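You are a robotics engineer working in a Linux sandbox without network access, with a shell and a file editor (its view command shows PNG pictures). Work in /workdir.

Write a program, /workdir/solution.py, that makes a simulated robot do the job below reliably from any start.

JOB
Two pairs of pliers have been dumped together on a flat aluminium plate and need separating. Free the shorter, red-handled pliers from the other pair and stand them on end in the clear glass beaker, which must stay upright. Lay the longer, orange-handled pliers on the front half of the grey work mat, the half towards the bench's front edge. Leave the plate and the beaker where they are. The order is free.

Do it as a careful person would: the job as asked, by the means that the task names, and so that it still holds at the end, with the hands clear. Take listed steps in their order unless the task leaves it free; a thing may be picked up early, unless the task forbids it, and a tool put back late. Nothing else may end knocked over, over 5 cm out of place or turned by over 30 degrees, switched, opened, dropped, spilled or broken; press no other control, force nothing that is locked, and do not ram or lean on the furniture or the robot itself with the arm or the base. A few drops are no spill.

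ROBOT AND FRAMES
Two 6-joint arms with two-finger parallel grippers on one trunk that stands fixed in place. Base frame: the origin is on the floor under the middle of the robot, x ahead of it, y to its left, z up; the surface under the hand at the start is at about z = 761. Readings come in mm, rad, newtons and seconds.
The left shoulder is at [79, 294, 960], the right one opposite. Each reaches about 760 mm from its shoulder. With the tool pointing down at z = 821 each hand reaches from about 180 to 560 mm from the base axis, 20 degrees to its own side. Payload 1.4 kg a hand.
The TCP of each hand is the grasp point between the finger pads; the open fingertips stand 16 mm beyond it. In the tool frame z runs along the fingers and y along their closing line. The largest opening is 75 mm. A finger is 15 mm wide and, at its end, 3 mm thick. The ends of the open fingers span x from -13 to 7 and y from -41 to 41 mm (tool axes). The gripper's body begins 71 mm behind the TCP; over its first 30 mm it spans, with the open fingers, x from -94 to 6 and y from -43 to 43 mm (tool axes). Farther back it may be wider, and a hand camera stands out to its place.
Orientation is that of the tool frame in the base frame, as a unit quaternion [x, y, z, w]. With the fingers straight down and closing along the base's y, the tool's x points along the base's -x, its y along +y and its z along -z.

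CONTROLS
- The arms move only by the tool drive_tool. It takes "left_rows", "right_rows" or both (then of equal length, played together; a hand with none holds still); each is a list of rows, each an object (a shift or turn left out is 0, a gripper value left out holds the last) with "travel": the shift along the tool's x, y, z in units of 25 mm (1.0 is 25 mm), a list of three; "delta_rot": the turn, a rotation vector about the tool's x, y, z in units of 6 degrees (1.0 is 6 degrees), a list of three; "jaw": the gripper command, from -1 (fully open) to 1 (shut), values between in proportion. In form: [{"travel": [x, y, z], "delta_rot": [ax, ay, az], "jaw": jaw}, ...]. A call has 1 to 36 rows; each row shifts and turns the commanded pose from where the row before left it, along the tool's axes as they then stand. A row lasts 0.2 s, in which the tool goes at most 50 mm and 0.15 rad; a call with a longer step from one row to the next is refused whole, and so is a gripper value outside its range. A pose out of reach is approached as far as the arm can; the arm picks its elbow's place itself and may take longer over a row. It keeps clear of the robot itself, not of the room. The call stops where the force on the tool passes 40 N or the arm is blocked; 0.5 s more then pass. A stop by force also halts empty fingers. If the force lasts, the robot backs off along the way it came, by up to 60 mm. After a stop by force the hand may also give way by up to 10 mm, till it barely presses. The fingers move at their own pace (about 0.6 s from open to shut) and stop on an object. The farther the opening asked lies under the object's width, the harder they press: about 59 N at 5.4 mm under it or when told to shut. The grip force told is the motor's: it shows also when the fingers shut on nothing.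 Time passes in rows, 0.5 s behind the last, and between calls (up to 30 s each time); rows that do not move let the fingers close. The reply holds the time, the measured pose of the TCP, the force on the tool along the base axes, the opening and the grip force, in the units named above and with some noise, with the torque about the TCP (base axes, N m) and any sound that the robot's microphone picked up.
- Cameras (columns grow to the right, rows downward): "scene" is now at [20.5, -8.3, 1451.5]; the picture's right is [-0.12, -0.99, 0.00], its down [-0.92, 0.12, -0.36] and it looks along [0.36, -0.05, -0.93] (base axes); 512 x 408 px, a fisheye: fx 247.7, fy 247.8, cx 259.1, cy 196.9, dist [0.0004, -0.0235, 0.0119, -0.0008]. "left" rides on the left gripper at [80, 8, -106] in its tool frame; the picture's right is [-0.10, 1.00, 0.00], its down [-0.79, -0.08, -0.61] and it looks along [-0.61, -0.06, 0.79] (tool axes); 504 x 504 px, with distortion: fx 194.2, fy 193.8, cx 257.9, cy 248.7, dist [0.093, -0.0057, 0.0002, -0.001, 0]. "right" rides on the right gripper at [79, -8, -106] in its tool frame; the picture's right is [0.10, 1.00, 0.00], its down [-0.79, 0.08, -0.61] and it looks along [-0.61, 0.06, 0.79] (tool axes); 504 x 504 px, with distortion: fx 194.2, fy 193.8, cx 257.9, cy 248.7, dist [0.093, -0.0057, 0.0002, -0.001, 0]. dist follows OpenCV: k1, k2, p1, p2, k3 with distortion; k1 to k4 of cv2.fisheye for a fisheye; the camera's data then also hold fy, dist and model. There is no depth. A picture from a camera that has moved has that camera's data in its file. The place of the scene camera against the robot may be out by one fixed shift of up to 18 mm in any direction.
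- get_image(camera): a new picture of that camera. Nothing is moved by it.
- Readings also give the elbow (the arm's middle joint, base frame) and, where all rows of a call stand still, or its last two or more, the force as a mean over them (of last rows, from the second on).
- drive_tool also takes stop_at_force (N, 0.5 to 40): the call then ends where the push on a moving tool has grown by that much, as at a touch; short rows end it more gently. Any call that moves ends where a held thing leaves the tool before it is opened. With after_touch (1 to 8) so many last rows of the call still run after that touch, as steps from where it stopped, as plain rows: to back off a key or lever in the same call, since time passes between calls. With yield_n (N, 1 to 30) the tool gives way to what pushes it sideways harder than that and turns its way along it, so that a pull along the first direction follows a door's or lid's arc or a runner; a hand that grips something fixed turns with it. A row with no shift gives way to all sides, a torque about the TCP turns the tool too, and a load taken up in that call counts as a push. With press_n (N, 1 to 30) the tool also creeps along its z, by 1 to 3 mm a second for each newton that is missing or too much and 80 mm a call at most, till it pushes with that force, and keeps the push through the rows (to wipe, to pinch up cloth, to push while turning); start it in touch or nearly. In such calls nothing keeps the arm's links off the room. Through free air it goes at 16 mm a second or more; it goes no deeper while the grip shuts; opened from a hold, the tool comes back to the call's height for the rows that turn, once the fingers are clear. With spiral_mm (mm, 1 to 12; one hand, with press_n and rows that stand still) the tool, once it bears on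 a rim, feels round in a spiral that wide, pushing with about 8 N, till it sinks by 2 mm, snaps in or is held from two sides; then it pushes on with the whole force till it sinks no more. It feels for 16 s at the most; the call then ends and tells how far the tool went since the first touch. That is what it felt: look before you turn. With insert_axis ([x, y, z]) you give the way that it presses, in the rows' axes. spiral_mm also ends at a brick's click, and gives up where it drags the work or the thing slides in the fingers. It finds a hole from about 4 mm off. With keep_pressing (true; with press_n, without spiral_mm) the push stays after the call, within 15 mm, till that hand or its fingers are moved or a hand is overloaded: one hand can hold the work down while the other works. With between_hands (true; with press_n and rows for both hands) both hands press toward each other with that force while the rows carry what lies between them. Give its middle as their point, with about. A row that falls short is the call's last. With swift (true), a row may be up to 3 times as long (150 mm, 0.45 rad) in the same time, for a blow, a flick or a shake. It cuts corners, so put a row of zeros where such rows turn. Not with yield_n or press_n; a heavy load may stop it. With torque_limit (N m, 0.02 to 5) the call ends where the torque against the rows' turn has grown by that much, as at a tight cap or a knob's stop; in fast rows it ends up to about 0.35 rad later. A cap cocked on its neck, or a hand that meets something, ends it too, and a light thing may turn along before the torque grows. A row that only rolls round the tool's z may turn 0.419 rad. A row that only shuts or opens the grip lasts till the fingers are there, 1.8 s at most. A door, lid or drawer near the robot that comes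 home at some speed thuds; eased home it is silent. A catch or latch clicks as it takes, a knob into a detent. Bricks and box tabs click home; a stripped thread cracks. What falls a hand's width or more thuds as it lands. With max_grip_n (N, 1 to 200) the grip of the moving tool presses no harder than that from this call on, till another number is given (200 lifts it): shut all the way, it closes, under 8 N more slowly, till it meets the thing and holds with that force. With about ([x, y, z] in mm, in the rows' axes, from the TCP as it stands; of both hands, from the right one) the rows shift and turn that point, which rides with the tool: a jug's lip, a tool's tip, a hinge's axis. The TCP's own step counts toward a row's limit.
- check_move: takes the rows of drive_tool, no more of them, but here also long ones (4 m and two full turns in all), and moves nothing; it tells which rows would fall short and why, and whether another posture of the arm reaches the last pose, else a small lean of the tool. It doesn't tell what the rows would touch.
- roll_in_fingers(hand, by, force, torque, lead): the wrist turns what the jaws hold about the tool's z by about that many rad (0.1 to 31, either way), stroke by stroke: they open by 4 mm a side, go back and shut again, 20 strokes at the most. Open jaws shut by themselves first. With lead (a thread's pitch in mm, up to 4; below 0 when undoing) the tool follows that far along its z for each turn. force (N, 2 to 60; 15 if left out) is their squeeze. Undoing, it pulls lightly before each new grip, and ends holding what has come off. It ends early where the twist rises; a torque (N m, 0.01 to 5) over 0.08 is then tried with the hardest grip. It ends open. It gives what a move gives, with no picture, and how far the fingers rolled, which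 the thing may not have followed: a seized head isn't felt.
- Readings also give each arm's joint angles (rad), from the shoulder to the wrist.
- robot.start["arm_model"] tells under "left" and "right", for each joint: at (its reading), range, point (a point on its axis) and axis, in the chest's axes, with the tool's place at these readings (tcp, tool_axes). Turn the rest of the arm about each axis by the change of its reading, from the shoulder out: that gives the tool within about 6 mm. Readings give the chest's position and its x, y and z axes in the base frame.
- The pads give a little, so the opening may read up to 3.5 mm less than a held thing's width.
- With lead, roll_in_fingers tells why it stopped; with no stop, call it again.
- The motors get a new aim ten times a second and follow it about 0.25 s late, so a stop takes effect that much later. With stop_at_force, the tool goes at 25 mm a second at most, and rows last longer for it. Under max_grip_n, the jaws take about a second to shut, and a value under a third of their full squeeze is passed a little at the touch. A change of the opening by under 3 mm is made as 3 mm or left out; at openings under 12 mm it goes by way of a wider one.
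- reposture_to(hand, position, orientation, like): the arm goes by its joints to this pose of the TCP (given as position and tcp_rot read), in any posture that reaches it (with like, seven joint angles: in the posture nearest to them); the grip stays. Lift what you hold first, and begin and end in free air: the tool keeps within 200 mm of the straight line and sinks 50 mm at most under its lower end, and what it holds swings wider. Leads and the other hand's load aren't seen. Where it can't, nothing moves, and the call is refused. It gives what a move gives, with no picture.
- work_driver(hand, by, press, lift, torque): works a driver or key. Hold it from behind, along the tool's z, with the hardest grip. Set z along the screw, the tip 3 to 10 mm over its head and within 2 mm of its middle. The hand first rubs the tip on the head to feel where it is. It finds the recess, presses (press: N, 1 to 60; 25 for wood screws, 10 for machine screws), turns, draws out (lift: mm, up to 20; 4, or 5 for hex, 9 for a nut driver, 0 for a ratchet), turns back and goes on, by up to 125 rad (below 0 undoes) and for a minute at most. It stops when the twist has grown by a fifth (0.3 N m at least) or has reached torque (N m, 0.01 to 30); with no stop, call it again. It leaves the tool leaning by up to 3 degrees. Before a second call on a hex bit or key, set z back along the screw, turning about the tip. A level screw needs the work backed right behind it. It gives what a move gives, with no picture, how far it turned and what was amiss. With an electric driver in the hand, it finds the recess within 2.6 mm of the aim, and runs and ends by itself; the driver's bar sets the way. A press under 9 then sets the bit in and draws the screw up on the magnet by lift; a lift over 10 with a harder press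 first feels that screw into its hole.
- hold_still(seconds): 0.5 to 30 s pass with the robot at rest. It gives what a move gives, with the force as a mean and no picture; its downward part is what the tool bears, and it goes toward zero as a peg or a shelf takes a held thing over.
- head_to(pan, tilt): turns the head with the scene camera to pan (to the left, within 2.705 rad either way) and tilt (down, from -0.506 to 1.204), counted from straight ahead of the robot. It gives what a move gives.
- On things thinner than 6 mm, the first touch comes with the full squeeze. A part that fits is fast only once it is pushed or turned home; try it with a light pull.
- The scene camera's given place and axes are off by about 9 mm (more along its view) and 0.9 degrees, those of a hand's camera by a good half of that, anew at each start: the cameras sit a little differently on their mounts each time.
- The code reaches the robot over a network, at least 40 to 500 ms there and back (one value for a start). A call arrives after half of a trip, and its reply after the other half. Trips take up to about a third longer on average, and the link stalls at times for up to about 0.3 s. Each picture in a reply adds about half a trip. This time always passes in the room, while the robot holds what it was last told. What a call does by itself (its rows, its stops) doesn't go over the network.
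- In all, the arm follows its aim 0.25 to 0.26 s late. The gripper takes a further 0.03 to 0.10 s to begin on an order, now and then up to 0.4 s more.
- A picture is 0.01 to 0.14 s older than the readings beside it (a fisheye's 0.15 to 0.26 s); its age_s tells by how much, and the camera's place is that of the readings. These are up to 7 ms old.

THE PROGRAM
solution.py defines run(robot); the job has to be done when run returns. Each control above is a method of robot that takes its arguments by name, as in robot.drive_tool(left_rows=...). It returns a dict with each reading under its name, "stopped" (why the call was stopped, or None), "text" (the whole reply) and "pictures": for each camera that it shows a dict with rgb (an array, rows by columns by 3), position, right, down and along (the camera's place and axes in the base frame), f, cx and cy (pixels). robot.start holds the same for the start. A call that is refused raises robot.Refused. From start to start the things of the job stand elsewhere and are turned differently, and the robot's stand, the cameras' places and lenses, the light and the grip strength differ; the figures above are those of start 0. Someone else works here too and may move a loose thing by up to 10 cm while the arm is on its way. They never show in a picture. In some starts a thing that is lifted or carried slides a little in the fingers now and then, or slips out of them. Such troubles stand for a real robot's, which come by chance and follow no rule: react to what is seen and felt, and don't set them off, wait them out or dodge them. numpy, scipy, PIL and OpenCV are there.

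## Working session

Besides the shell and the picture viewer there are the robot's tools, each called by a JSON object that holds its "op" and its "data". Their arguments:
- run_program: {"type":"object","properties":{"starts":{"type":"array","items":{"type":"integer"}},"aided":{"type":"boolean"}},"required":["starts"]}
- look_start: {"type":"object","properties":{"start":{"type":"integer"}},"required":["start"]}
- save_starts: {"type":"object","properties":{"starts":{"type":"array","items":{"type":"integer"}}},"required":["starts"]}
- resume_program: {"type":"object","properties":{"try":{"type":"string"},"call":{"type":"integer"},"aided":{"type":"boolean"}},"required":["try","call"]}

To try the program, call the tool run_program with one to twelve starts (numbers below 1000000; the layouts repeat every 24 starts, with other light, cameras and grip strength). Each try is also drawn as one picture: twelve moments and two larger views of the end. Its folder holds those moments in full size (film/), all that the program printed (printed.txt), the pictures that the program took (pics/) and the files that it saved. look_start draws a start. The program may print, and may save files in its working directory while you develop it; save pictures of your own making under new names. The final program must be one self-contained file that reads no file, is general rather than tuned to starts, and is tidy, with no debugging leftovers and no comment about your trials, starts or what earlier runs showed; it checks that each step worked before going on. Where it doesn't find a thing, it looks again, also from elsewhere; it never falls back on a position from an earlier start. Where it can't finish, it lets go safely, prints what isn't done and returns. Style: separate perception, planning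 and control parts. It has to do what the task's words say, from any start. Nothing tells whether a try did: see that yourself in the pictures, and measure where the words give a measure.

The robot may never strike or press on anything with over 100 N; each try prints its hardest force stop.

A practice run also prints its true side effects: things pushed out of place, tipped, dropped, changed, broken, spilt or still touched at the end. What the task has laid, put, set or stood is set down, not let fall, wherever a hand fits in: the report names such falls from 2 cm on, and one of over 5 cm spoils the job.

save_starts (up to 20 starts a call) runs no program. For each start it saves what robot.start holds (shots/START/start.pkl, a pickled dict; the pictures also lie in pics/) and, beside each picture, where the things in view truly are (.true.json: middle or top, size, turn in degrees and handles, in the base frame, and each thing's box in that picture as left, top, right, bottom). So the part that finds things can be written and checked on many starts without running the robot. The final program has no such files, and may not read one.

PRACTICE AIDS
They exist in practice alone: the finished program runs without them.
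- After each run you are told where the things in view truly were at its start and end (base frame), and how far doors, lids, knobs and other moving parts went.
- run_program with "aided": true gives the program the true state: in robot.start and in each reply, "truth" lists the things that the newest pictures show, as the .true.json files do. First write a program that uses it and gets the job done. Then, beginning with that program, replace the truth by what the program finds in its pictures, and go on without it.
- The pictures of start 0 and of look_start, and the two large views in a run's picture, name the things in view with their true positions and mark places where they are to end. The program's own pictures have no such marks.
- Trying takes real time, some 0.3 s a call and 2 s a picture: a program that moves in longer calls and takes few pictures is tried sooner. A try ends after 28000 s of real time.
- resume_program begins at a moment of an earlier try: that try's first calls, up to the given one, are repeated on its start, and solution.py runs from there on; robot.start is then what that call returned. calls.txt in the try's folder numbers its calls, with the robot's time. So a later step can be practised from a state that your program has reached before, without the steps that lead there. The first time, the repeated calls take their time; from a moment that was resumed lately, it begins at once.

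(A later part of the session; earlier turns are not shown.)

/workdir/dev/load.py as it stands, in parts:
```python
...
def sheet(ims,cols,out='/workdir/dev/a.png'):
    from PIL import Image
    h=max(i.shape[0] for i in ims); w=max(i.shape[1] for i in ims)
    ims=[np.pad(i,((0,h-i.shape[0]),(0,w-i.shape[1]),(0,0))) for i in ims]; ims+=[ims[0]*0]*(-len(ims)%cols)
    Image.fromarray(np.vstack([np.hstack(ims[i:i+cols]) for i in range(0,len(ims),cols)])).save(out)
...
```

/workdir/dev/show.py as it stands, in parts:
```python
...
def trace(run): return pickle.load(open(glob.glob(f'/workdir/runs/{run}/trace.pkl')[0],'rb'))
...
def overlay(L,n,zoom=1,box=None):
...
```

{"op": "run_program", "data": {"starts": [1,2,4,7,9,11,15,16]}}

```text
start 1: the program ran to its end; ended at 256 s after 153 calls; force stops 2, the hardest at 45 N; side effects: none; picture: runs/011_start1/film.png
truly, at the start (base frame, mm): pliers middle [420.0, 35.0, 789.0], turned -91.0 degrees; beaker top [321.0, -173.0, 765.0], turned 106.0 degrees; water pump pliers middle [420.0, 29.0, 777.0], turned -90.0 degrees; grey work mat top [630.0, 165.0, 762.0], turned -90.0 degrees; lab beaker middle [321.0, -175.0, 808.0], turned 106.0 degrees; aluminium cooling plate middle [420.0, 30.0, 765.0], turned -90.0 degrees; nail brush middle [560.0, -185.0, 778.0], turned -85.0 degrees; big fan flashlight button middle [590.0, 188.0, 910.0], slid to -0.0 (shut 0.0, open 1.0); solder spool middle [591.0, -296.0, 782.0], turned -60.0 degrees; cotton swab middle [595.0, -95.0, 764.0], turned -10.0 degrees; big fan flashlight middle [623.0, 178.0, 882.0], turned 73.0 degrees; cotton swab middle [642.0, -194.0, 763.0], turned 4.0 degrees; cotton swab middle [646.0, -172.0, 763.0], turned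 -3.0 degrees; led board middle [650.0, -85.0, 764.0], turned -90.0 degrees; big fan flashlight tail cap middle [624.0, 178.0, 772.0], turned 73.0 degrees; fine tweezers arm middle [684.0, -104.0, 765.0], turned to -0.0 degrees (shut 0.0, open 2.0)
truly, at the end (base frame, mm): pliers middle [453.0, 26.0, 784.0], turned -101.0 degrees; beaker top [321.0, -173.0, 765.0], turned 106.0 degrees; water pump pliers middle [446.0, 21.0, 777.0], turned -101.0 degrees; grey work mat top [630.0, 165.0, 762.0], turned -90.0 degrees; lab beaker middle [321.0, -175.0, 808.0], turned 106.0 degrees; battery cell middle [582.0, 506.0, 799.0], turned -90.0 degrees; cell rack middle [565.0, 540.0, 776.0], turned -90.0 degrees; battery pack middle [620.0, 425.0, 816.0], turned 60.0 degrees; battery cell middle [582.0, 574.0, 799.0], turned -20.0 degrees; solder spool middle [591.0, -296.0, 782.0], turned -60.0 degrees; soldering iron cord middle [593.0, -500.0, 767.0]
truly, parts that move: big fan flashlight button slides from 0 (shut) to 1 (open) mm: -0 at the start, -0 to -0 on the way, -0 at the end; fine tweezers arm turns from 0 (shut) to 2 (open) degrees: -0 at the start, -0 to -0 on the way, -0 at the end; big fan flashlight cooling fan turns from 0 (shut) to 360 (open) degrees: -0 at the start, -0 to 0.1 on the way, 0.1 at the end; charger lid turns from 0 (shut) to 105 (open) degrees: -0 at the start, -0 to -0 on the way, -0 at the end
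38 Setback: the fingers do not get round the handles.
81 Setback: the left arm was stopped: stopped in row 2 (left hand): the force on the tool passed its limit at 45 N (the readings are from after the stop); the commanded pose is now the measured one.
124 Setback: the fingers did not shut on the red handles.
151 Setback: the left arm was stopped: stopped in row 6 (left hand): the arm was blocked (forearm on something outside); the commanded pose is now the measured one.
194 Setback: the fingers did not shut on the red handles.
203 Setback: the left arm was stopped: stopped in row 6 (left hand): the arm was blocked (forearm on something outside); the commanded pose is now the measured one.
204 Setback: the left arm was stopped: stopped in row 4 (left hand): the arm was blocked (forearm on something outside); the commanded pose is now the measured one.
206 Setback: the left arm was stopped: stopped in row 3 (left hand): the arm was blocked (forearm on something outside); the commanded pose is now the measured one.
207 Setback: the left arm was stopped: stopped in row 3 (left hand): the arm was blocked (forearm on something outside); the commanded pose is now the measured one.
208 Setback: the left arm was stopped: stopped in row 3 (left hand): the arm was blocked (forearm on something outside); the commanded pose is now the measured one.
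210 Setback: the left arm was stopped: stopped in row 3 (left hand): the force on the tool passed its limit at 45 N (the readings are from after the stop); the commanded pose is now the measured one.
243 Setback: the fingers do not get round the handles.
256 Not done: the red pliers do not stand in the beaker.
256 Not done: the orange pliers do not lie on the mat's front half.
T 256

start 2: the program ran to its end; ended at 268 s after 148 calls; force stops 1, the hardest at 40 N; side effects: hero light battery tipped; pack spare tipped; pack spare was pushed out of place; hero light was pushed out of place; cooling plate was pushed out of place; cooling plate was to be left alone; picture: runs/011_start2/film.png
truly, at the start (base frame, mm): pliers middle [320.0, 135.0, 789.0], turned -91.0 degrees; beaker top [383.0, -226.0, 765.0], turned 64.0 degrees; water pump pliers middle [320.0, 129.0, 777.0], turned -90.0 degrees; grey work mat top [530.0, 265.0, 762.0], turned -90.0 degrees; big fan flashlight middle [523.0, 278.0, 882.0], turned 73.0 degrees; aluminium cooling plate middle [320.0, 130.0, 765.0], turned -90.0 degrees; lab beaker middle [382.0, -228.0, 808.0], turned 64.0 degrees; nail brush middle [460.0, -85.0, 778.0], turned -85.0 degrees; solder spool middle [491.0, -196.0, 782.0], turned -60.0 degrees; cotton swab middle [495.0, 5.0, 764.0], turned -10.0 degrees; big fan flashlight tail cap middle [524.0, 278.0, 772.0], turned 73.0 degrees; cotton swab middle [542.0, -94.0, 763.0], turned 4.0 degrees; cotton swab middle [546.0, -72.0, 763.0], turned -3.0 degrees; led board middle [550.0, 15.0, 764.0], turned -90.0 degrees; fine tweezers arm middle [584.0, -4.0, 765.0], turned to -0.0 degrees (shut 0.0, open 2.0); led board middle [590.0,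 -170.0, 762.0], turned -10.0 degrees
truly, at the end (base frame, mm): pliers middle [360.0, 65.0, 784.0], turned -94.0 degrees; beaker top [383.0, -226.0, 765.0], turned 64.0 degrees; water pump pliers middle [356.0, 64.0, 777.0], turned -94.0 degrees; grey work mat top [530.0, 265.0, 762.0], turned -90.0 degrees; lab beaker middle [382.0, -228.0, 808.0], turned 64.0 degrees; big fan flashlight tail cap middle [512.0, 323.0, 791.0], turned 3.0 degrees; big fan flashlight middle [519.0, 433.0, 801.0], turned 3.0 degrees; alcohol bottle cap middle [475.0, -635.0, 894.0], turned -80.0 degrees; soldering iron cord middle [493.0, -400.0, 767.0]; battery cell middle [448.0, 626.0, 799.0], turned -88.0 degrees; alcohol bottle middle [475.0, -635.0, 830.0], turned -80.0 degrees; cell rack middle [438.0, 663.0, 776.0], turned -102.0 degrees; battery pack middle [490.0, 632.0, 782.0], turned -14.0 degrees; solder spool middle [491.0, -196.0, 782.0], turned -60.0 degrees; soldering iron middle [594.0, -280.0, 807.0], turned 0.0 degrees; battery cell middle [462.0, 691.0, 799.0], turned -36.0 degrees
truly, parts that move: fine tweezers arm turns from 0 (shut) to 2 (open) degrees: -0 at the start, -0 to -0 on the way, -0 at the end; solder station heat dial turns from -120 (shut) to 120 (open) degrees: -120 at the start, -120 to -120 on the way, -120 at the end; solder station power switch turns from -12 (shut) to 12 (open) degrees: -12 at the start, -12 to -12 on the way, -12 at the end; big fan flashlight button slides from 0 (shut) to 1 (open) mm: -0 at the start, -0 to -0 on the way, -0 at the end; big fan flashlight cooling fan turns from 0 (shut) to 360 (open) degrees: -0 at the start, -0 to -0 on the way, -0 at the end
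43 Setback: the fingers did not shut on the red handles.
90 Setback: the fingers did not shut on the red handles.
123 Setback: the left arm was stopped: stopped in row 2 (left hand): the force on the tool passed its limit at 40 N (the readings are from after the stop); the commanded pose is now the measured one.
156 Setback: the fingers do not get round the handles.
197 Setback: the fingers do not get round the handles.
253 Setback: the fingers did not shut on the red handles.
267 Not done: the red pliers do not stand in the beaker.
267 Not done: the orange pliers do not lie on the mat's front half.
T 267

start 4: the program ran to its end; ended at 328 s after 214 calls; force stops 0; side effects: none; picture: runs/011_start4/film.png
truly, at the start (base frame, mm): pliers middle [370.0, 35.0, 789.0], turned -91.0 degrees; beaker top [412.0, -258.0, 765.0], turned -101.0 degrees; water pump pliers middle [370.0, 29.0, 777.0], turned -90.0 degrees; grey work mat top [580.0, 165.0, 762.0], turned -90.0 degrees; lab beaker middle [412.0, -256.0, 808.0], turned -101.0 degrees; aluminium cooling plate middle [370.0, 30.0, 765.0], turned -90.0 degrees; nail brush middle [510.0, -185.0, 778.0], turned -85.0 degrees; cotton swab middle [545.0, -95.0, 764.0], turned -10.0 degrees; big fan flashlight button middle [540.0, 188.0, 910.0], slid to -0.0 (shut 0.0, open 1.0); big fan flashlight middle [573.0, 178.0, 882.0], turned 73.0 degrees; solder spool middle [541.0, -296.0, 782.0], turned -60.0 degrees; cotton swab middle [596.0, -172.0, 763.0], turned -3.0 degrees; cotton swab middle [592.0, -194.0, 763.0], turned 4.0 degrees; led board middle [600.0, -85.0, 764.0], turned -90.0 degrees; fine tweezers arm middle [634.0, -104.0, 765.0], turned to -0.0 degrees (shut 0.0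, open 2.0); fine tweezers middle [643.0, -99.0, 763.0], turned 28.0 degrees
truly, at the end (base frame, mm): pliers middle [357.0, 257.0, 769.0], turned -137.0 degrees; beaker top [412.0, -258.0, 765.0], turned -101.0 degrees; water pump pliers middle [516.0, 52.0, 770.0], turned -88.0 degrees; grey work mat top [580.0, 165.0, 762.0], turned -90.0 degrees; lab beaker middle [412.0, -256.0, 808.0], turned -101.0 degrees; battery cell middle [532.0, 506.0, 799.0], turned -90.0 degrees; battery pack middle [570.0, 425.0, 816.0], turned 60.0 degrees; cell rack middle [515.0, 540.0, 776.0], turned -90.0 degrees; solder spool middle [541.0, -296.0, 782.0], turned -60.0 degrees; battery cell middle [532.0, 574.0, 799.0], turned -20.0 degrees; big fan flashlight middle [573.0, 178.0, 882.0], turned 75.0 degrees; soldering iron cord middle [543.0, -500.0, 767.0]; nail brush middle [510.0, -185.0, 778.0], turned -85.0 degrees; soldering iron middle [644.0, -380.0, 807.0], turned 0.0 degrees; alcohol bottle cap middle [525.0, -735.0, 894.0], turned -80.0 degrees
truly, parts that move: big fan flashlight button slides from 0 (shut) to 1 (open) mm: -0 at the start, -0 to -0 on the way, -0 at the end; fine tweezers arm turns from 0 (shut) to 2 (open) degrees: -0 at the start, -0 to -0 on the way, -0 at the end; charger go key slides from 0 (shut) to 2 (open) mm: -0 at the start, -0 to -0 on the way, -0 at the end; big fan flashlight cooling fan turns from 0 (shut) to 360 (open) degrees: -0 at the start, -0 to -0 on the way, -0 at the end; charger lid turns from 0 (shut) to 105 (open) degrees: -0 at the start, -0 to -0 on the way, -0 at the end
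42 Setback: the red pliers have slipped out of the fingers.
92 Setback: the beaker's rim is not under the pliers.
127 Setback: the beaker's rim is not under the pliers.
142 Setback: the red pliers have slipped out of the fingers.
221 Setback: the red pliers have slipped out of the fingers.
252 Setback: the red pliers have slipped out of the fingers.
328 Not done: the red pliers do not stand in the beaker.
T 328

start 7: the program ran to its end; ended at 396 s after 230 calls; force stops 0; side effects: none; picture: runs/011_start7/film.png
truly, at the start (base frame, mm): pliers middle [320.0, 35.0, 789.0], turned -91.0 degrees; beaker top [271.0, -194.0, 765.0], turned -42.0 degrees; water pump pliers middle [320.0, 29.0, 777.0], turned -90.0 degrees; grey work mat top [530.0, 165.0, 762.0], turned -90.0 degrees; lab beaker middle [270.0, -193.0, 808.0], turned -42.0 degrees; big fan flashlight button middle [490.0, 188.0, 910.0], slid to -0.0 (shut 0.0, open 1.0); aluminium cooling plate middle [320.0, 30.0, 765.0], turned -90.0 degrees; big fan flashlight middle [523.0, 178.0, 882.0], turned 73.0 degrees; nail brush middle [460.0, -185.0, 778.0], turned -85.0 degrees; cotton swab middle [495.0, -95.0, 764.0], turned -10.0 degrees; big fan flashlight tail cap middle [524.0, 178.0, 772.0], turned 73.0 degrees; solder spool middle [491.0, -296.0, 782.0], turned -60.0 degrees; cotton swab middle [546.0, -172.0, 763.0], turned -3.0 degrees; cotton swab middle [542.0, -194.0, 763.0], turned 4.0 degrees; led board middle [550.0, -85.0, 764.0], turned -90.0 degrees; fine tweezers arm middle [584.0, -104.0, 765.0], turned to -0.0 degrees (shut 0.0, open 2.0)
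truly, at the end (base frame, mm): pliers middle [360.0, 282.0, 769.0], turned -173.0 degrees; water pump pliers middle [471.0, 54.0, 770.0], turned -87.0 degrees; grey work mat top [530.0, 165.0, 762.0], turned -90.0 degrees; lab beaker middle [270.0, -193.0, 808.0], turned -42.0 degrees; battery cell middle [482.0, 506.0, 799.0], turned -90.0 degrees; battery pack middle [520.0, 425.0, 816.0], turned 60.0 degrees; cell rack middle [465.0, 540.0, 776.0], turned -90.0 degrees; solder spool middle [491.0, -296.0, 782.0], turned -60.0 degrees; battery cell middle [482.0, 574.0, 799.0], turned -20.0 degrees; big fan flashlight middle [523.0, 178.0, 882.0], turned 73.0 degrees; soldering iron cord middle [493.0, -500.0, 767.0]; soldering iron middle [594.0, -380.0, 807.0], turned 0.0 degrees; nail brush middle [460.0, -185.0, 778.0], turned -85.0 degrees; charger lid middle [588.0, 580.0, 871.0], turned to -0.0 degrees (shut 0.0, open 105.0); soldering iron stand middle [590.0, -380.0, 788.0], turned -90.0 degrees; screw dish middle [465.0, 680.0, 770.0], turned -90.0 degrees
truly, parts that move: big fan flashlight button slides from 0 (shut) to 1 (open) mm: -0 at the start, -0 to -0 on the way, -0 at the end; fine tweezers arm turns from 0 (shut) to 2 (open) degrees: -0 at the start, -0 to -0 on the way, -0 at the end; solder station heat dial turns from -120 (shut) to 120 (open) degrees: -120 at the start, -120 to -120 on the way, -120 at the end; charger lid turns from 0 (shut) to 105 (open) degrees: -0 at the start, -0 to -0 on the way, -0 at the end; big fan flashlight cooling fan turns from 0 (shut) to 360 (open) degrees: -0 at the start, -0 to -0 on the way, -0 at the end; charger go key slides from 0 (shut) to 2 (open) mm: -0 at the start, -0 to -0 on the way, -0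 at the end
34 Setback: the fingers did not shut on the red handles.
118 Setback: the red pliers are not where they were.
150 Setback: the red pliers have slipped out of the fingers.
194 Setback: the beaker's rim is not under the pliers.
228 Setback: the beaker's rim is not under the pliers.
258 Setback: the red pliers have slipped out of the fingers.
288 Setback: the orange pliers have slipped out of the fingers.
327 Setback: the orange pliers have slipped out of the fingers.
396 Not done: the red pliers do not stand in the beaker.
T 396

start 9: the program ran to its end; ended at 164 s after 107 calls; force stops 0; side effects: none; picture: runs/011_start9/film.png
truly, at the start (base frame, mm): pliers middle [370.0, 135.0, 789.0], turned -91.0 degrees; beaker top [305.0, -120.0, 765.0], turned -64.0 degrees; water pump pliers middle [370.0, 129.0, 777.0], turned -90.0 degrees; grey work mat top [580.0, 265.0, 762.0], turned -90.0 degrees; lab beaker middle [304.0, -118.0, 808.0], turned -64.0 degrees; aluminium cooling plate middle [370.0, 130.0, 765.0], turned -90.0 degrees; big fan flashlight button middle [540.0, 288.0, 910.0], slid to -0.0 (shut 0.0, open 1.0); big fan flashlight middle [573.0, 278.0, 882.0], turned 73.0 degrees; nail brush middle [510.0, -85.0, 778.0], turned -85.0 degrees; big fan flashlight tail cap middle [574.0, 278.0, 772.0], turned 73.0 degrees; solder spool middle [541.0, -196.0, 782.0], turned -60.0 degrees; cotton swab middle [545.0, 5.0, 764.0], turned -10.0 degrees; cotton swab middle [592.0, -94.0, 763.0], turned 4.0 degrees; cotton swab middle [596.0, -72.0, 763.0], turned -3.0 degrees; battery pack middle [570.0, 525.0, 816.0], turned 60.0 degrees; led board middle [600.0, 15.0, 764.0], turned -90.0 degrees
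truly, at the end (base frame, mm): pliers middle [319.0, -117.0, 850.0], turned -159.0 degrees; beaker top [305.0, -120.0, 765.0], turned -64.0 degrees; water pump pliers middle [517.0, 143.0, 770.0], turned -88.0 degrees; grey work mat top [580.0, 265.0, 762.0], turned -90.0 degrees; big fan flashlight middle [573.0, 278.0, 882.0], turned 73.0 degrees; lab beaker middle [304.0, -119.0, 808.0], turned -64.0 degrees; alcohol bottle cap middle [525.0, -635.0, 894.0], turned -80.0 degrees; soldering iron cord middle [543.0, -400.0, 767.0]; aluminium cooling plate middle [370.0, 130.0, 765.0], turned -90.0 degrees; battery pack middle [570.0, 525.0, 816.0], turned 60.0 degrees; battery cell middle [532.0, 606.0, 799.0], turned -90.0 degrees; alcohol bottle middle [525.0, -635.0, 830.0], turned -80.0 degrees; big fan flashlight tail cap middle [574.0, 278.0, 772.0], turned 73.0 degrees; cell rack middle [515.0, 640.0, 776.0], turned -90.0 degrees; solder spool middle [541.0, -196.0, 782.0], turned -60.0 degrees; soldering iron middle [644.0, -280.0, 807.0], turned 0.0 degrees
truly, parts that move: big fan flashlight button slides from 0 (shut) to 1 (open) mm: -0 at the start, -0 to -0 on the way, -0 at the end; fine tweezers arm turns from 0 (shut) to 2 (open) degrees: -0 at the start, -0 to -0 on the way, -0 at the end; big fan flashlight cooling fan turns from 0 (shut) to 360 (open) degrees: -0 at the start, -0 to -0 on the way, -0 at the end
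96 Setback: the orange pliers are not where they were.
T 163

start 11: the program ran to its end; ended at 134 s after 95 calls; force stops 0; side effects: none; picture: runs/011_start11/film.png
truly, at the start (base frame, mm): pliers middle [420.0, 135.0, 789.0], turned -91.0 degrees; beaker top [446.0, -98.0, 765.0], turned -114.0 degrees; water pump pliers middle [420.0, 129.0, 777.0], turned -90.0 degrees; grey work mat top [630.0, 265.0, 762.0], turned -90.0 degrees; aluminium cooling plate middle [420.0, 130.0, 765.0], turned -90.0 degrees; lab beaker middle [447.0, -96.0, 808.0], turned -114.0 degrees; big fan flashlight middle [623.0, 278.0, 882.0], turned 73.0 degrees; big fan flashlight tail cap middle [624.0, 278.0, 772.0], turned 73.0 degrees; cotton swab middle [595.0, 5.0, 764.0], turned -10.0 degrees; nail brush middle [560.0, -85.0, 778.0], turned -85.0 degrees; led board middle [650.0, 15.0, 764.0], turned -90.0 degrees; solder spool middle [591.0, -196.0, 782.0], turned -60.0 degrees; fine tweezers arm middle [684.0, -4.0, 765.0], turned to -0.0 degrees (shut 0.0, open 2.0)
truly, at the end (base frame, mm): pliers middle [456.0, -84.0, 851.0], turned -90.0 degrees; beaker top [447.0, -100.0, 765.0], turned -115.0 degrees; water pump pliers middle [564.0, 163.0, 770.0], turned 91.0 degrees; grey work mat top [630.0, 265.0, 762.0], turned -90.0 degrees; big fan flashlight middle [623.0, 278.0, 882.0], turned 73.0 degrees; alcohol bottle cap middle [575.0, -635.0, 894.0], turned -80.0 degrees; aluminium cooling plate middle [421.0, 129.0, 765.0], turned -90.0 degrees; soldering iron cord middle [593.0, -400.0, 767.0]; lab beaker middle [448.0, -99.0, 808.0], turned -115.0 degrees; battery pack middle [620.0, 525.0, 816.0], turned 60.0 degrees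; alcohol bottle middle [575.0, -635.0, 830.0], turned -80.0 degrees; battery cell middle [582.0, 606.0, 799.0], turned -90.0 degrees
truly, parts that move: fine tweezers arm turns from 0 (shut) to 2 (open) degrees: -0 at the start, -0 to -0 on the way, -0 at the end; big fan flashlight button slides from 0 (shut) to 1 (open) mm: -0 at the start, -0 to -0 on the way, -0 at the end; big fan flashlight cooling fan turns from 0 (shut) to 360 (open) degrees: -0 at the start, -0 to -0 on the way, -0 at the end
T 134

start 15: the program ran to its end; ended at 223 s after 143 calls; force stops 1, the hardest at 40 N; side effects: none; picture: runs/011_start15/film.png
truly, at the start (base frame, mm): pliers middle [370.0, 35.0, 789.0], turned -91.0 degrees; beaker top [353.0, -290.0, 765.0], turned -176.0 degrees; water pump pliers middle [370.0, 29.0, 777.0], turned -90.0 degrees; grey work mat top [580.0, 165.0, 762.0], turned -90.0 degrees; aluminium cooling plate middle [370.0, 30.0, 765.0], turned -90.0 degrees; lab beaker middle [355.0, -290.0, 808.0], turned -176.0 degrees; big fan flashlight button middle [540.0, 188.0, 910.0], slid to -0.0 (shut 0.0, open 1.0); big fan flashlight middle [573.0, 178.0, 882.0], turned 73.0 degrees; nail brush middle [510.0, -185.0, 778.0], turned -85.0 degrees; cotton swab middle [545.0, -95.0, 764.0], turned -10.0 degrees; big fan flashlight tail cap middle [574.0, 178.0, 772.0], turned 73.0 degrees; solder spool middle [541.0, -296.0, 782.0], turned -60.0 degrees; cotton swab middle [592.0, -194.0, 763.0], turned 4.0 degrees; cotton swab middle [596.0, -172.0, 763.0], turned -3.0 degrees; led board middle [600.0, -85.0, 764.0], turned -90.0 degrees; fine tweezers arm middle [634.0, -104.0, 765.0], turned to -0.0 degrees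 (shut 0.0, open 2.0)
truly, at the end (base frame, mm): pliers middle [356.0, -276.0, 850.0], turned -71.0 degrees; water pump pliers middle [519.0, 25.0, 771.0], turned 84.0 degrees; grey work mat top [580.0, 165.0, 762.0], turned -90.0 degrees; lab beaker middle [355.0, -290.0, 808.0], turned -176.0 degrees; battery cell middle [532.0, 506.0, 799.0], turned -90.0 degrees; battery pack middle [570.0, 425.0, 816.0], turned 60.0 degrees; cell rack middle [515.0, 540.0, 776.0], turned -90.0 degrees; battery cell middle [532.0, 574.0, 799.0], turned -20.0 degrees; solder spool middle [541.0, -296.0, 782.0], turned -60.0 degrees; big fan flashlight middle [571.0, 178.0, 882.0], turned 72.0 degrees; soldering iron cord middle [543.0, -500.0, 767.0]; nail brush middle [510.0, -185.0, 778.0], turned -85.0 degrees; soldering iron middle [644.0, -380.0, 807.0], turned 0.0 degrees; charger lid middle [638.0, 580.0, 871.0], turned to -0.0 degrees (shut 0.0, open 105.0)
truly, parts that move: big fan flashlight button slides from 0 (shut) to 1 (open) mm: -0 at the start, -0 to -0 on the way, -0 at the end; fine tweezers arm turns from 0 (shut) to 2 (open) degrees: -0 at the start, -0 to -0 on the way, -0 at the end; charger lid turns from 0 (shut) to 105 (open) degrees: -0 at the start, -0 to -0 on the way, -0 at the end; big fan flashlight cooling fan turns from 0 (shut) to 360 (open) degrees: -0 at the start, -0 to -0 on the way, -0 at the end
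42 Setback: the fingers did not shut on the red handles.
T 222

start 16: the program ran to its end; ended at 217 s after 157 calls; force stops 0; side effects: cooling plate was pushed out of place; cooling plate was to be left alone; picture: runs/011_start16/film.png
truly, at the start (base frame, mm): pliers middle [420.0, 35.0, 789.0], turned -91.0 degrees; beaker top [444.0, -166.0, 765.0], turned -94.0 degrees; water pump pliers middle [420.0, 29.0, 777.0], turned -90.0 degrees; grey work mat top [630.0, 165.0, 762.0], turned -90.0 degrees; lab beaker middle [444.0, -164.0, 808.0], turned -94.0 degrees; aluminium cooling plate middle [420.0, 30.0, 765.0], turned -90.0 degrees; big fan flashlight button middle [590.0, 188.0, 910.0], slid to -0.0 (shut 0.0, open 1.0); nail brush middle [560.0, -185.0, 778.0], turned -85.0 degrees; big fan flashlight middle [623.0, 178.0, 882.0], turned 73.0 degrees; cotton swab middle [595.0, -95.0, 764.0], turned -10.0 degrees; solder spool middle [591.0, -296.0, 782.0], turned -60.0 degrees; big fan flashlight tail cap middle [624.0, 178.0, 772.0], turned 73.0 degrees; cotton swab middle [642.0, -194.0, 763.0], turned 4.0 degrees; cotton swab middle [646.0, -172.0, 763.0], turned -3.0 degrees; led board middle [650.0, -85.0, 764.0], turned -90.0 degrees; fine tweezers arm middle [684.0, -104.0, 765.0], turned to -0.0 degrees (shut 0.0, open 2.0)
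truly, at the end (base frame, mm): pliers middle [451.0, -11.0, 784.0], turned -83.0 degrees; beaker top [444.0, -173.0, 765.0], turned -99.0 degrees; water pump pliers middle [445.0, -19.0, 777.0], turned -85.0 degrees; grey work mat top [630.0, 165.0, 762.0], turned -90.0 degrees; lab beaker middle [444.0, -171.0, 808.0], turned -99.0 degrees; battery cell middle [582.0, 506.0, 799.0], turned -90.0 degrees; cell rack middle [565.0, 540.0, 776.0], turned -90.0 degrees; battery pack middle [620.0, 425.0, 816.0], turned 60.0 degrees; battery cell middle [582.0, 574.0, 799.0], turned -20.0 degrees; solder spool middle [591.0, -296.0, 782.0], turned -60.0 degrees; soldering iron cord middle [593.0, -500.0, 767.0]; big fan flashlight middle [623.0, 178.0, 882.0], turned 73.0 degrees
truly, parts that move: big fan flashlight button slides from 0 (shut) to 1 (open) mm: -0 at the start, -0 to -0 on the way, -0 at the end; fine tweezers arm turns from 0 (shut) to 2 (open) degrees: -0 at the start, -0 to -0 on the way, -0 at the end; big fan flashlight cooling fan turns from 0 (shut) to 360 (open) degrees: -0 at the start, -0 to -0 on the way, -0 at the end
31 Setback: the fingers do not get round the handles.
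63 Setback: the fingers do not get round the handles.
102 Setback: the fingers did not shut on the red handles.
132 Setback: the fingers do not get round the handles.
165 Setback: the fingers do not get round the handles.
203 Setback: the fingers do not get round the handles.
216 Not done: the red pliers do not stand in the beaker.
216 Not done: the orange pliers do not lie on the mat's front half.
T 216
```

```bash
cd /workdir
for s in 1 2 16; do echo "== $s"; sed -n '/SCENE/,/>>>>/p' runs/011_start$s/trace.txt | awk '{print} />>>>/{exit}' | cut -c1-170; done
```

```text
== 1
  8.3 #3 SCENE plate [423.7  23.1] rim [ 326.1 -179.6] stands False {'orange': [425, 63, 777, -89, 0, 68], 'red': [434, 64, 789, -91, 1, 94]}
  8.3 PICK red 0.88 ('left', 5, -1, 20)
 19.6   sweep left [431.9  64.  902.9] lag [-2.1  5.1  2.2] 0.6deg
 19.6   #4 tie d [ 1.3 -9.7  5.5] offset [ 1.3 -9.7  5.5] twist [-4.  -0.   0.4]
 19.6   #4 near 94/94 [432.1  63.2 788.6] [-91.4  -1.9   5.9] splay 0.2
 25.0   move to [430.8  58.5 840.6] left [-0.5 -0.9 -1.1] 0.2deg lag [-3.1 -1.1 -0.5]
 25.0   #5 tie d [-1.  -1.9  0.5] offset [  0.3 -11.6   6. ] twist [-4.   0.3  0.7]
 25.0   #5 near 93/94 [431.8  61.  787.1] [-91.1  -3.1   7.2] splay 0.4
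 27.9   move to [430.2  56.5 815.2] left [-0.9  0.4 -1.2] 0.4deg lag [ 1.  -2.3  3.7]
 27.9   #6 tie d [0.2 0.7 0.8] offset [  0.5 -11.    6.8] twist [-4.   0.3  0.8]
 27.9   #6 near 86/94 [432.   60.3 787.3] [-91.   -3.8   7.8] splay 0.5
 32.3   move to [430.3  56.  799.5] left [-0.  -0.9  6.4] 0.7deg lag [ 2.7 -1.8 30.8]
 32.3   #7 tie d [0.7 2.  0.8] offset [ 1.2 -9.   7.6] twist [-4.1  0.1  0.6]
 32.3   #7 near 84/94 [432.1  60.7 788.4] [-91.2  -3.2   8. ] splay 0.4
 37.6   move to [430.3  56.3 800.4] left [ 0.4 -0.9  5. ] 0.4deg lag [ 5.5 -2.1 59. ]
 37.6 >>>> Setback: the fingers do not get round the handles.
== 2
  8.9 #3 SCENE plate [305.2 125. ] rim [ 369.6 -231.8] stands False {'orange': [307, 165, 777, -90, 0, 79], 'red': [315, 166, 789, -91, 1, 94]}
  8.9 PICK red 1.01 ('left', 6, 1, 30)
 16.7   sweep left [317.2 160.  905.3] lag [2.6 0.6 2.1] 1.0deg
 16.7   #4 tie d [-17.2  -6.5   6. ] offset [-17.2  -6.5   6. ] twist [ 1.4 -1.3  4.4]
 16.7   #4 near 94/94 [314.3 164.1 785. ] [-91.8  -1.9   3.1] splay 0.3
 20.1   move to [313.3 158.2 839.5] left [-1.1  1.5 -0.3] 0.4deg lag [1.8 0.3 2. ]
 20.1   #5 tie d [-1.8  2.6 -2.5] offset [-19.   -3.9   3.5] twist [1.8 0.4 5.2]
 20.1   #5 near 93/94 [314.1 165.3 784.7] [-92.2  -1.5   7.3] splay 0.4
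 22.3   move to [312.1 159.4 815.1] left [-0.6  1.6 -0.1] 0.8deg lag [1.7 0.1 2.1]
 22.3   #6 tie d [0.8 1.1 0.5] offset [-18.1  -2.8   4. ] twist [1.9 0.5 5. ]
 22.3   #6 near 92/94 [314.3 165.3 786.1] [-92.3  -1.4  10.2] splay 0.5
 28.0   move to [311.5 159.4 800.3] left [-2.8 -2.4 -5.4] 0.6deg lag [-4.2 -5.3  3.4]
 28.0   #7 tie d [-1.2  0.   0.6] offset [-19.3  -2.8   4.6] twist [1.7 0.7 5.1]
 28.0   #7 near 92/88 [315.7 165.3 784. ] [-93.5  -6.   10.8] splay 0.2
 35.0   move to [312.7 160.6 798.7] left [-0.2  0.  -1.4] 0.5deg lag [-13.3   5.   -7.5]
 41.4   shut 67.6 fingers 4 [-11.6   4.2   7.8]
 42.9 >>>> Setback: the fingers did not shut on the red handles.
== 16
  7.8 #3 SCENE plate [429.3  22.3] rim [ 453.4 -172.2] stands False {'orange': [431, 62, 777, -90, 0, 71], 'red': [439, 63, 789, -91, 1, 94]}
  7.8 PICK red 0.81 ('left', 6, 1, 30)
 15.9   sweep left [440.1  59.3 907.1] lag [0.9 2.8 3.9] 1.1deg
 15.9   #4 tie d [ 5.7 -6.   6.2] offset [ 5.7 -6.   6.2] twist [ 2.8 -0.  -1.3]
 15.9   #4 near 94/94 [438.   61.9 786.7] [-91.8  -1.8   3.6] splay 0.2
 20.5   move to [436.9  56.  841.3] left [ 0.4 -0.4 -1.3] 0.2deg lag [-1.3 -0.3 -4.3]
 20.5   #5 tie d [-0.4  0.4 -0.6] offset [ 5.3 -5.6  5.6] twist [ 2.3  0.2 -1.1]
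 20.5   #5 near 93/94 [438.6  62.1 788.3] [-92.   -1.6   7.9] splay 0.3
 22.8   move to [436.5  56.2 818.7] left [0.2 1.2 1.1] 0.3deg lag [-0.6  0.2  0.5]
 22.8   #6 tie d [0.5 1.9 1.7] offset [ 5.8 -3.7  7.2] twist [ 2.5  0.2 -1.3]
 22.8   #6 near 93/94 [438.5  62.1 789.1] [-92.1  -0.9  10. ] splay 0.3
 27.2   move to [435.8  56.  803.3] left [-0.8 -0.8  2. ] 0.8deg lag [-2.9 -2.8 16.4]
 27.2   #7 tie d [-0.7  0.2  1. ] offset [ 5.1 -3.5  8.2] twist [ 2.6  0.9 -1.4]
 27.2   #7 near 92/94 [438.3  62.4 789.1] [-92.1  -2.   10.3] splay 0.2
 30.7   move to [435.5  56.6 803.4] left [-2.4  0.8 -7.5] 0.7deg lag [-9.8 -0.6 -4.3]
 30.7 >>>> Setback: the fingers do not get round the handles.
```

```bash
cd /workdir/dev; cat > show2.py <<'E'
# show2.py cols zoom box run:n,n run:n,n ...
from show import *
a=sys.argv; box=tuple(map(int,a[3].split(','))) if a[3]!='-' else None; ims=[]
for x in a[4:]:
    r,ns=x.split(':'); L=trace(r.replace('_','_start'))['log']
    ims+=[overlay(L,int(n),float(a[2]),box) for n in ns.split(',')]
sheet(ims,int(a[1]))
E
python show2.py 3 2 130,120,390,300 011_1:6,7 011_16:7 011_2:4,6,7 && echo ok
```

```text
ok
```

View /workdir/dev/a.png

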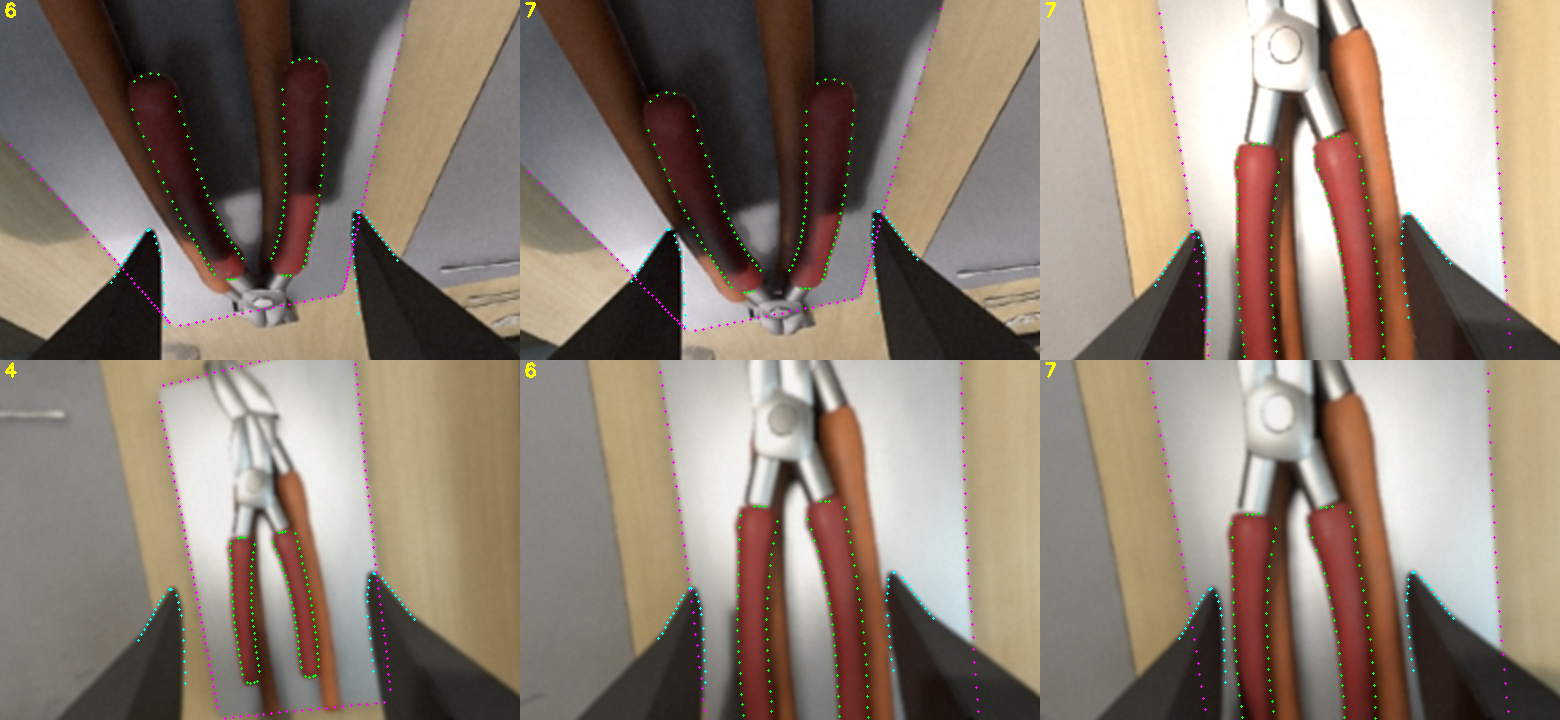

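```bash
cd /workdir; for s in 1 2; do echo "== $s"; grep -v " tie d\| near \| held " runs/011_start$s/trace.txt | cut -c1-165 | sed 's/; the commanded pose.*//' | sed -n '10,62p'; done
```

```text
== 1
 37.6 >>>> Setback: the fingers do not get round the handles.
 37.6   move to [431.5  58.3 806.6] left [-0.8 -2.9 -1.2] 1.7deg lag [ 5.5 -2.1 59. ]
 40.4   move to [430.1  59.2 814.7] left [ 1.2 -2.8 -7.9] 1.0deg lag [  8.  -11.6  34.6]
 41.7   move to [429.9  57.1 839.6] left [ -6.8   8.2 -28.7] 2.0deg lag [ 1.2 -3.5  5.9]
 45.5   move to [433.6  55.8 908.1] left [0.  0.9 2.9] 0.4deg lag [ 0.   2.8 -6.6]
 52.6   sweep left [ 258.2  411.1 1033.2] lag [ 3.2  1.1 -1.8] 0.3deg
 53.8 #8 SCENE plate [423.8  22.5] rim [ 326.2 -180. ] stands False {'orange': [428, 62, 777, -90, 1, 74], 'red': [436, 62, 789, -92, 2, 94]}
 53.8 PICK red 0.99 ('left', 5, -1, 20)
 65.1   sweep left [434.7  68.5 895.9] lag [0.3 2.1 2.8] 0.7deg
 70.2   move to [433.9  59.2 841.5] left [0.  0.1 0.7] 0.2deg lag [-1.3 -0.6 -6.6]
 75.1   move to [432.3  59.6 816.7] left [-0.1  0.5 -0.8] 0.3deg lag [ 0.4 -0.7  2.9]
 78.0   move to [431.9  58.7 798. ] left [ 0.6  1.8 15.3] 0.8deg lag [ 2.4  3.4 33.9]
 80.7   !! drive_tool stopped in row 2 (left hand): the force on the tool passed its limit at 45 N (the readings are from after the stop)
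 80.7 >>>> Setback: the left arm was stopped: stopped in row 2 (left hand): the force on the tool passed its limit at 45 N (the readings are from after the stop); th
 80.7   move to [433.1  63.8 814.7] left [-3.6  0.5  2.1] 2.0deg lag [0. 0. 0.]
 80.7   move to [432.7  62.8 817.3] left [-3.3  1.5 -0.5] 5.4deg lag [0. 0. 0.]
 82.0   move to [432.3  59.8 843. ] left [ 0.2  0.2 -4.1] 0.8deg lag [ 0.2  0.2 -4.1]
 83.9   move to [437.2  59.2 901. ] left [-1.  -2.2  0.2] 1.1deg lag [-0.8 -2.  -3.9]
 91.3   sweep left [ 259.9  410.3 1026.5] lag [ 4.9  0.3 -8.5] 0.9deg
 92.5 #13 SCENE plate [424.3  22. ] rim [ 326.  -179.6] stands False {'orange': [429, 61, 777, -90, 1, 73], 'red': [437, 62, 789, -91, 2, 94]}
 92.5 PICK red 0.93 ('left', 6, 1, 30)
102.3   sweep left [436.9  65.2 890.9] lag [-0.4  0.6 -2.2] 1.1deg
104.4   move to [435.8  55.8 841.7] left [ 1.6 -0.8  0.8] 0.3deg lag [ 2.2 -0.5 -1.9]
106.3   move to [434.7  56.1 817.9] left [-0.5 -1.3 -0.7] 0.2deg lag [ 2.5 -2.  -2.3]
112.0   move to [432.3  56.8 801.8] left [-1.5  0.7 -3.2] 0.4deg lag [-12.   -5.8  -5.2]
116.4   move to [433.5  58.  800.4] left [-1.2  0.3 -0.9] 0.1deg lag [-16.9  -4.5  -6.9]
122.5   shut 66.8 fingers 5 [-5.5 -1.3  0.5]
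124.0   !! drive_tool None | ["left hand out of reach, approached as far as the arm can: row 1 (row 1: the arm can't take that pose from this posture; short by 0.0 m
124.0 >>>> Setback: the fingers did not shut on the red handles.
124.0   move to [429.9  57.5 801.2] left [ 2.5  0.4 -1.5] 2.5deg lag [-16.8  -4.9  -6.8]
126.7   move to [434.2  54.8 818.3] left [-0.2  1.2 -5.6] 1.0deg lag [ 0.  -2.2 -9.6]
128.1   move to [436.6  53.  843.1] left [ 0.3  2.7 -2.5] 0.5deg lag [  0.3   0.5 -12.1]
129.8   move to [438.1  58.7 893.4] left [1.8 0.6 0.3] 0.4deg lag [  2.1   1.1 -11.8]
134.6   !! drive_tool None | ['left hand out of reach, approached as far as the arm can: row 20 (row 20: joint 4 at its end (1 is at the shoulder); short by 14.0 mm 
134.6   sweep left [ 301.5  405.9 1018.3] lag [ 46.5  -4.1 -16.7] 3.5deg
135.8 #18 SCENE plate [424.2  21.5] rim [ 326.3 -180.3] stands False {'orange': [441, 60, 777, -95, 0, 78], 'red': [449, 60, 789, -95, 1, 94]}
135.8 PICK red 1.03 ('left', 6, 1, 30)
145.2   sweep left [495.7  58.8 893.2] lag [44.4 -2.3 -3.8] 2.3deg
147.6   move to [447.3  54.1 841.1] left [ 26.2 -17.3  33.9] 9.6deg lag [0. 0. 0.]
150.6   !! drive_tool stopped in row 6 (left hand): the arm was blocked (forearm on something outside)
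150.6 >>>> Setback: the left arm was stopped: stopped in row 6 (left hand): the arm was blocked (forearm on something outside)
152.9   move to [476.5  32.8 878.6] left [-2.6  0.2 -0.5] 0.3deg lag [-9.7  5.9 -3.8]
154.2   move to [495.1  53.3 894.7] left [ 0.8 -3.3 -1.1] 0.9deg lag [-8.8  2.5 -4.9]
159.1   !! drive_tool None | ['left hand out of reach, approached as far as the arm can: row 20 (row 20: joint 4 at its end (1 is at the shoulder); short by 18.0 mm 
159.1   sweep left [ 288.4  390.9 1024. ] lag [ 33.4 -19.1 -11. ] 3.6deg
160.3 #21 SCENE plate [424.2  21.6] rim [ 326.2 -180. ] stands False {'orange': [441, 60, 777, -95, 0, 77], 'red': [449, 60, 789, -95, 1, 94]}
160.3 PICK red 1.03 ('left', 6, 1, 30)
168.8   sweep left [489.6  53.8 892.2] lag [42.  -9.1 -7.1] 3.2deg
173.3   move to [447.4  54.2 841.4] left [-0.6  0.  -1.1] 0.3deg lag [ 40.8 -13.9  -5. ]
175.1   move to [446.4  55.1 817.6] left [ 0.8 -1.8  1.2] 1.0deg lag [ 42.5 -16.4  -3.2]
180.6   move to [445.3  55.5 801.3] left [-2.3  0.2 -0.7] 0.6deg lag [ 28.2 -16.9 -11.7]
186.6   move to [443.5  56.  799.9] left [ 1.2  1.6 -1.8] 0.6deg lag [ 22.1 -14.1 -24.3]
192.7   shut 66.8 fingers 5 [-5.5 -1.3  0.5]
== 2
 41.4   shut 67.6 fingers 4 [-11.6   4.2   7.8]
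 42.9 >>>> Setback: the fingers did not shut on the red handles.
 45.5   move to [307.9 155.2 795.7] left [ 2.6 -1.3  1.2] 0.4deg lag [ 0.6  0.1 -0.8]
 46.9   move to [312.5 160.  816. ] left [-4.5  0.1 -3.8] 0.8deg lag [-3.9  0.2 -4.6]
 48.5   move to [311.  160.6 836.9] left [ 0.9 -0.4  0.5] 0.3deg lag [-3.  -0.2 -4.1]
 50.8   move to [300.2 151.6 911.5] left [-0.2 -0.1  1.8] 1.1deg lag [-3.1 -0.3 -2.3]
 54.8   sweep left [ 256.3  408.8 1031.6] lag [ 1.3 -1.2 -3.4] 0.6deg
 56.2 #8 SCENE plate [305.9 122.8] rim [ 369.4 -231.8] stands False {'orange': [313, 161, 777, -92, 0, 76], 'red': [323, 160, 789, -94, 1, 92]}
 56.2 PICK red 1.00 ('left', 6, 1, 30)
 64.2   sweep left [343.  159.3 899.3] lag [1.6 2.1 0.7] 0.7deg
 67.3   move to [322.1 154.3 836.3] left [-0.9  0.1 -0.7] 0.1deg lag [0.8 0.2 0.6]
 69.7   move to [320.8 154.9 811.4] left [-0.4  2.   0.2] 0.3deg lag [0.4 0.3 1.3]
 76.4   move to [319.2 155.5 797.5] left [-2.9 -0.8 -0.2] 0.6deg lag [-15.8  -5.    2.3]
 82.0   move to [320.6 156.5 797.1] left [-0.   0.7 -1.1] 0.5deg lag [-15.5  -1.9  -2.5]
 88.4   shut 67.2 fingers 5 [-11.5   4.2   7.7]
 89.7 >>>> Setback: the fingers did not shut on the red handles.
 90.9   move to [315.7 154.5 797.8] left [7.3 2.1 0.7] 1.2deg lag [-4.2  0.6 -0.6]
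 92.3   move to [319.4 154.8 812.8] left [ 2.3 -1.2 -1.6] 1.3deg lag [-1.9 -0.7 -2.2]
 93.9   move to [319.7 152.2 836.8] left [-0.6  0.3 -0.6] 0.5deg lag [-2.5 -0.4 -2.8]
 96.0   move to [326.7 153.3 902. ] left [ 0.8  0.3 -0.4] 0.3deg lag [-1.6 -0.1 -3.2]
100.0   sweep left [ 256.1  407.6 1031.3] lag [ 1.1 -2.4 -3.7] 0.9deg
101.4 #13 SCENE plate [306.  121.9] rim [ 368.9 -231.7] stands False {'orange': [321, 159, 777, -96, 0, 76], 'red': [330, 158, 789, -97, 1, 93]}
101.4 PICK red 1.00 ('left', 6, 1, 30)
109.4   sweep left [351.1 155.9 901.5] lag [2.6 1.9 2.2] 0.7deg
112.3   move to [329.3 151.2 837.5] left [-1.2  0.5 -1. ] 0.2deg lag [1.2 0.5 1.6]
114.7   move to [328.  151.9 813. ] left [1.3 0.4 1.2] 0.8deg lag [ 2.8 -1.1  3.5]
119.7   move to [325.3 153.  796. ] left [ 1.  -4.8 10.6] 3.4deg lag [  4.  -10.1  37.3]
123.1   !! drive_tool stopped in row 2 (left hand): the force on the tool passed its limit at 40 N (the readings are from after the stop)
123.1 >>>> Setback: the left arm was stopped: stopped in row 2 (left hand): the force on the tool passed its limit at 40 N (the readings are from after the stop); th
124.4   move to [323.8 153.  809.7] left [-2.   0.5 -6.8] 1.4deg lag [-2.   0.5 -6.8]
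126.1   move to [329.5 150.3 815.4] left [0.4 1.7 0.5] 0.5deg lag [-1.6  2.2 -6.3]
127.5   move to [326.7 150.6 837.7] left [ 0.6  1.9 -2.3] 1.0deg lag [-1.   4.1 -8.6]
129.7   move to [333.5 150.5 903.6] left [-0.8 -4.5 -0.7] 0.8deg lag [-1.8 -0.4 -9.3]
133.8   sweep left [ 252.2  404.1 1034.1] lag [-2.8 -5.9 -0.9] 1.4deg
135.2 #18 SCENE plate [313.9 102.3] rim [ 369.4 -231.8] stands False {'orange': [329, 139, 777, -96, 0, 78], 'red': [338, 137, 789, -96, 1, 92]}
135.2 PICK red 1.02 ('left', 8, 1, 25)
142.6   sweep left [360.4 127.7 893.9] lag [ 1.2  2.4 -3.8] 3.2deg
146.8   move to [336.5 130.  837. ] left [ 0.3  1.7 -0.1] 0.3deg lag [ 3.4  3.9 -2.9]
149.2   move to [334.9 130.1 810.3] left [ 0.9 -0.  -1. ] 0.4deg lag [ 4.3  1.8 -3.6]
152.6   move to [333.4 130.8 796.6] left [ 1.2 -5.4 12.4] 3.5deg lag [ 5.3 -5.4 21.8]
156.1   move to [332.8 131.3 797.5] left [ 5.8 -9.1 14.2] 4.7deg lag [ 17.5 -26.   52.1]
156.1 >>>> Setback: the fingers do not get round the handles.
159.8   move to [333.  129.9 812. ] left [ -1.8   9.3 -14.7] 4.8deg lag [ -1.8   9.3 -14.7]
162.6   move to [335.  127.6 810.1] left [ -3.7   9.8 -15.3] 5.0deg lag [ -8.5  29.5 -46.2]
164.3   move to [336.5 128.8 838.1] left [-10.1  -0.9 -23.3] 4.7deg lag [0. 0. 0.]
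166.6   move to [341.8 121.8 896.7] left [-4.5  0.4 -1.4] 2.0deg lag [-4.5  0.4 -1.4]
171.0   !! drive_tool None | ['left hand out of reach, approached as far as the arm can: row 17 (row 17: joint 4 at its end (1 is at the shoulder); short by 10.0 mm 
171.0   sweep left [ 266.7  403.5 1026.6] lag [11.7 -6.5 -8.4] 2.4deg
172.5 #23 SCENE plate [323.1  86.4] rim [ 369.2 -231.6] stands False {'orange': [337, 123, 777, -94, 1, 72], 'red': [344, 120, 789, -95, 1, 91]}
172.5 PICK red 1.02 ('left', 8, 1, 25)
181.5   sweep left [376.1 105.8 901.4] lag [10.8 -4.8  4.8] 1.2deg
185.7   move to [342.7 112.4 837.3] left [-0.9 -0.4 -1.8] 0.5deg lag [ 9.7 -9.8  4. ]
189.4   move to [341.  113.5 811.4] left [-0.9  1.1 -1.1] 0.1deg lag [11.3 -8.2  3.8]
```

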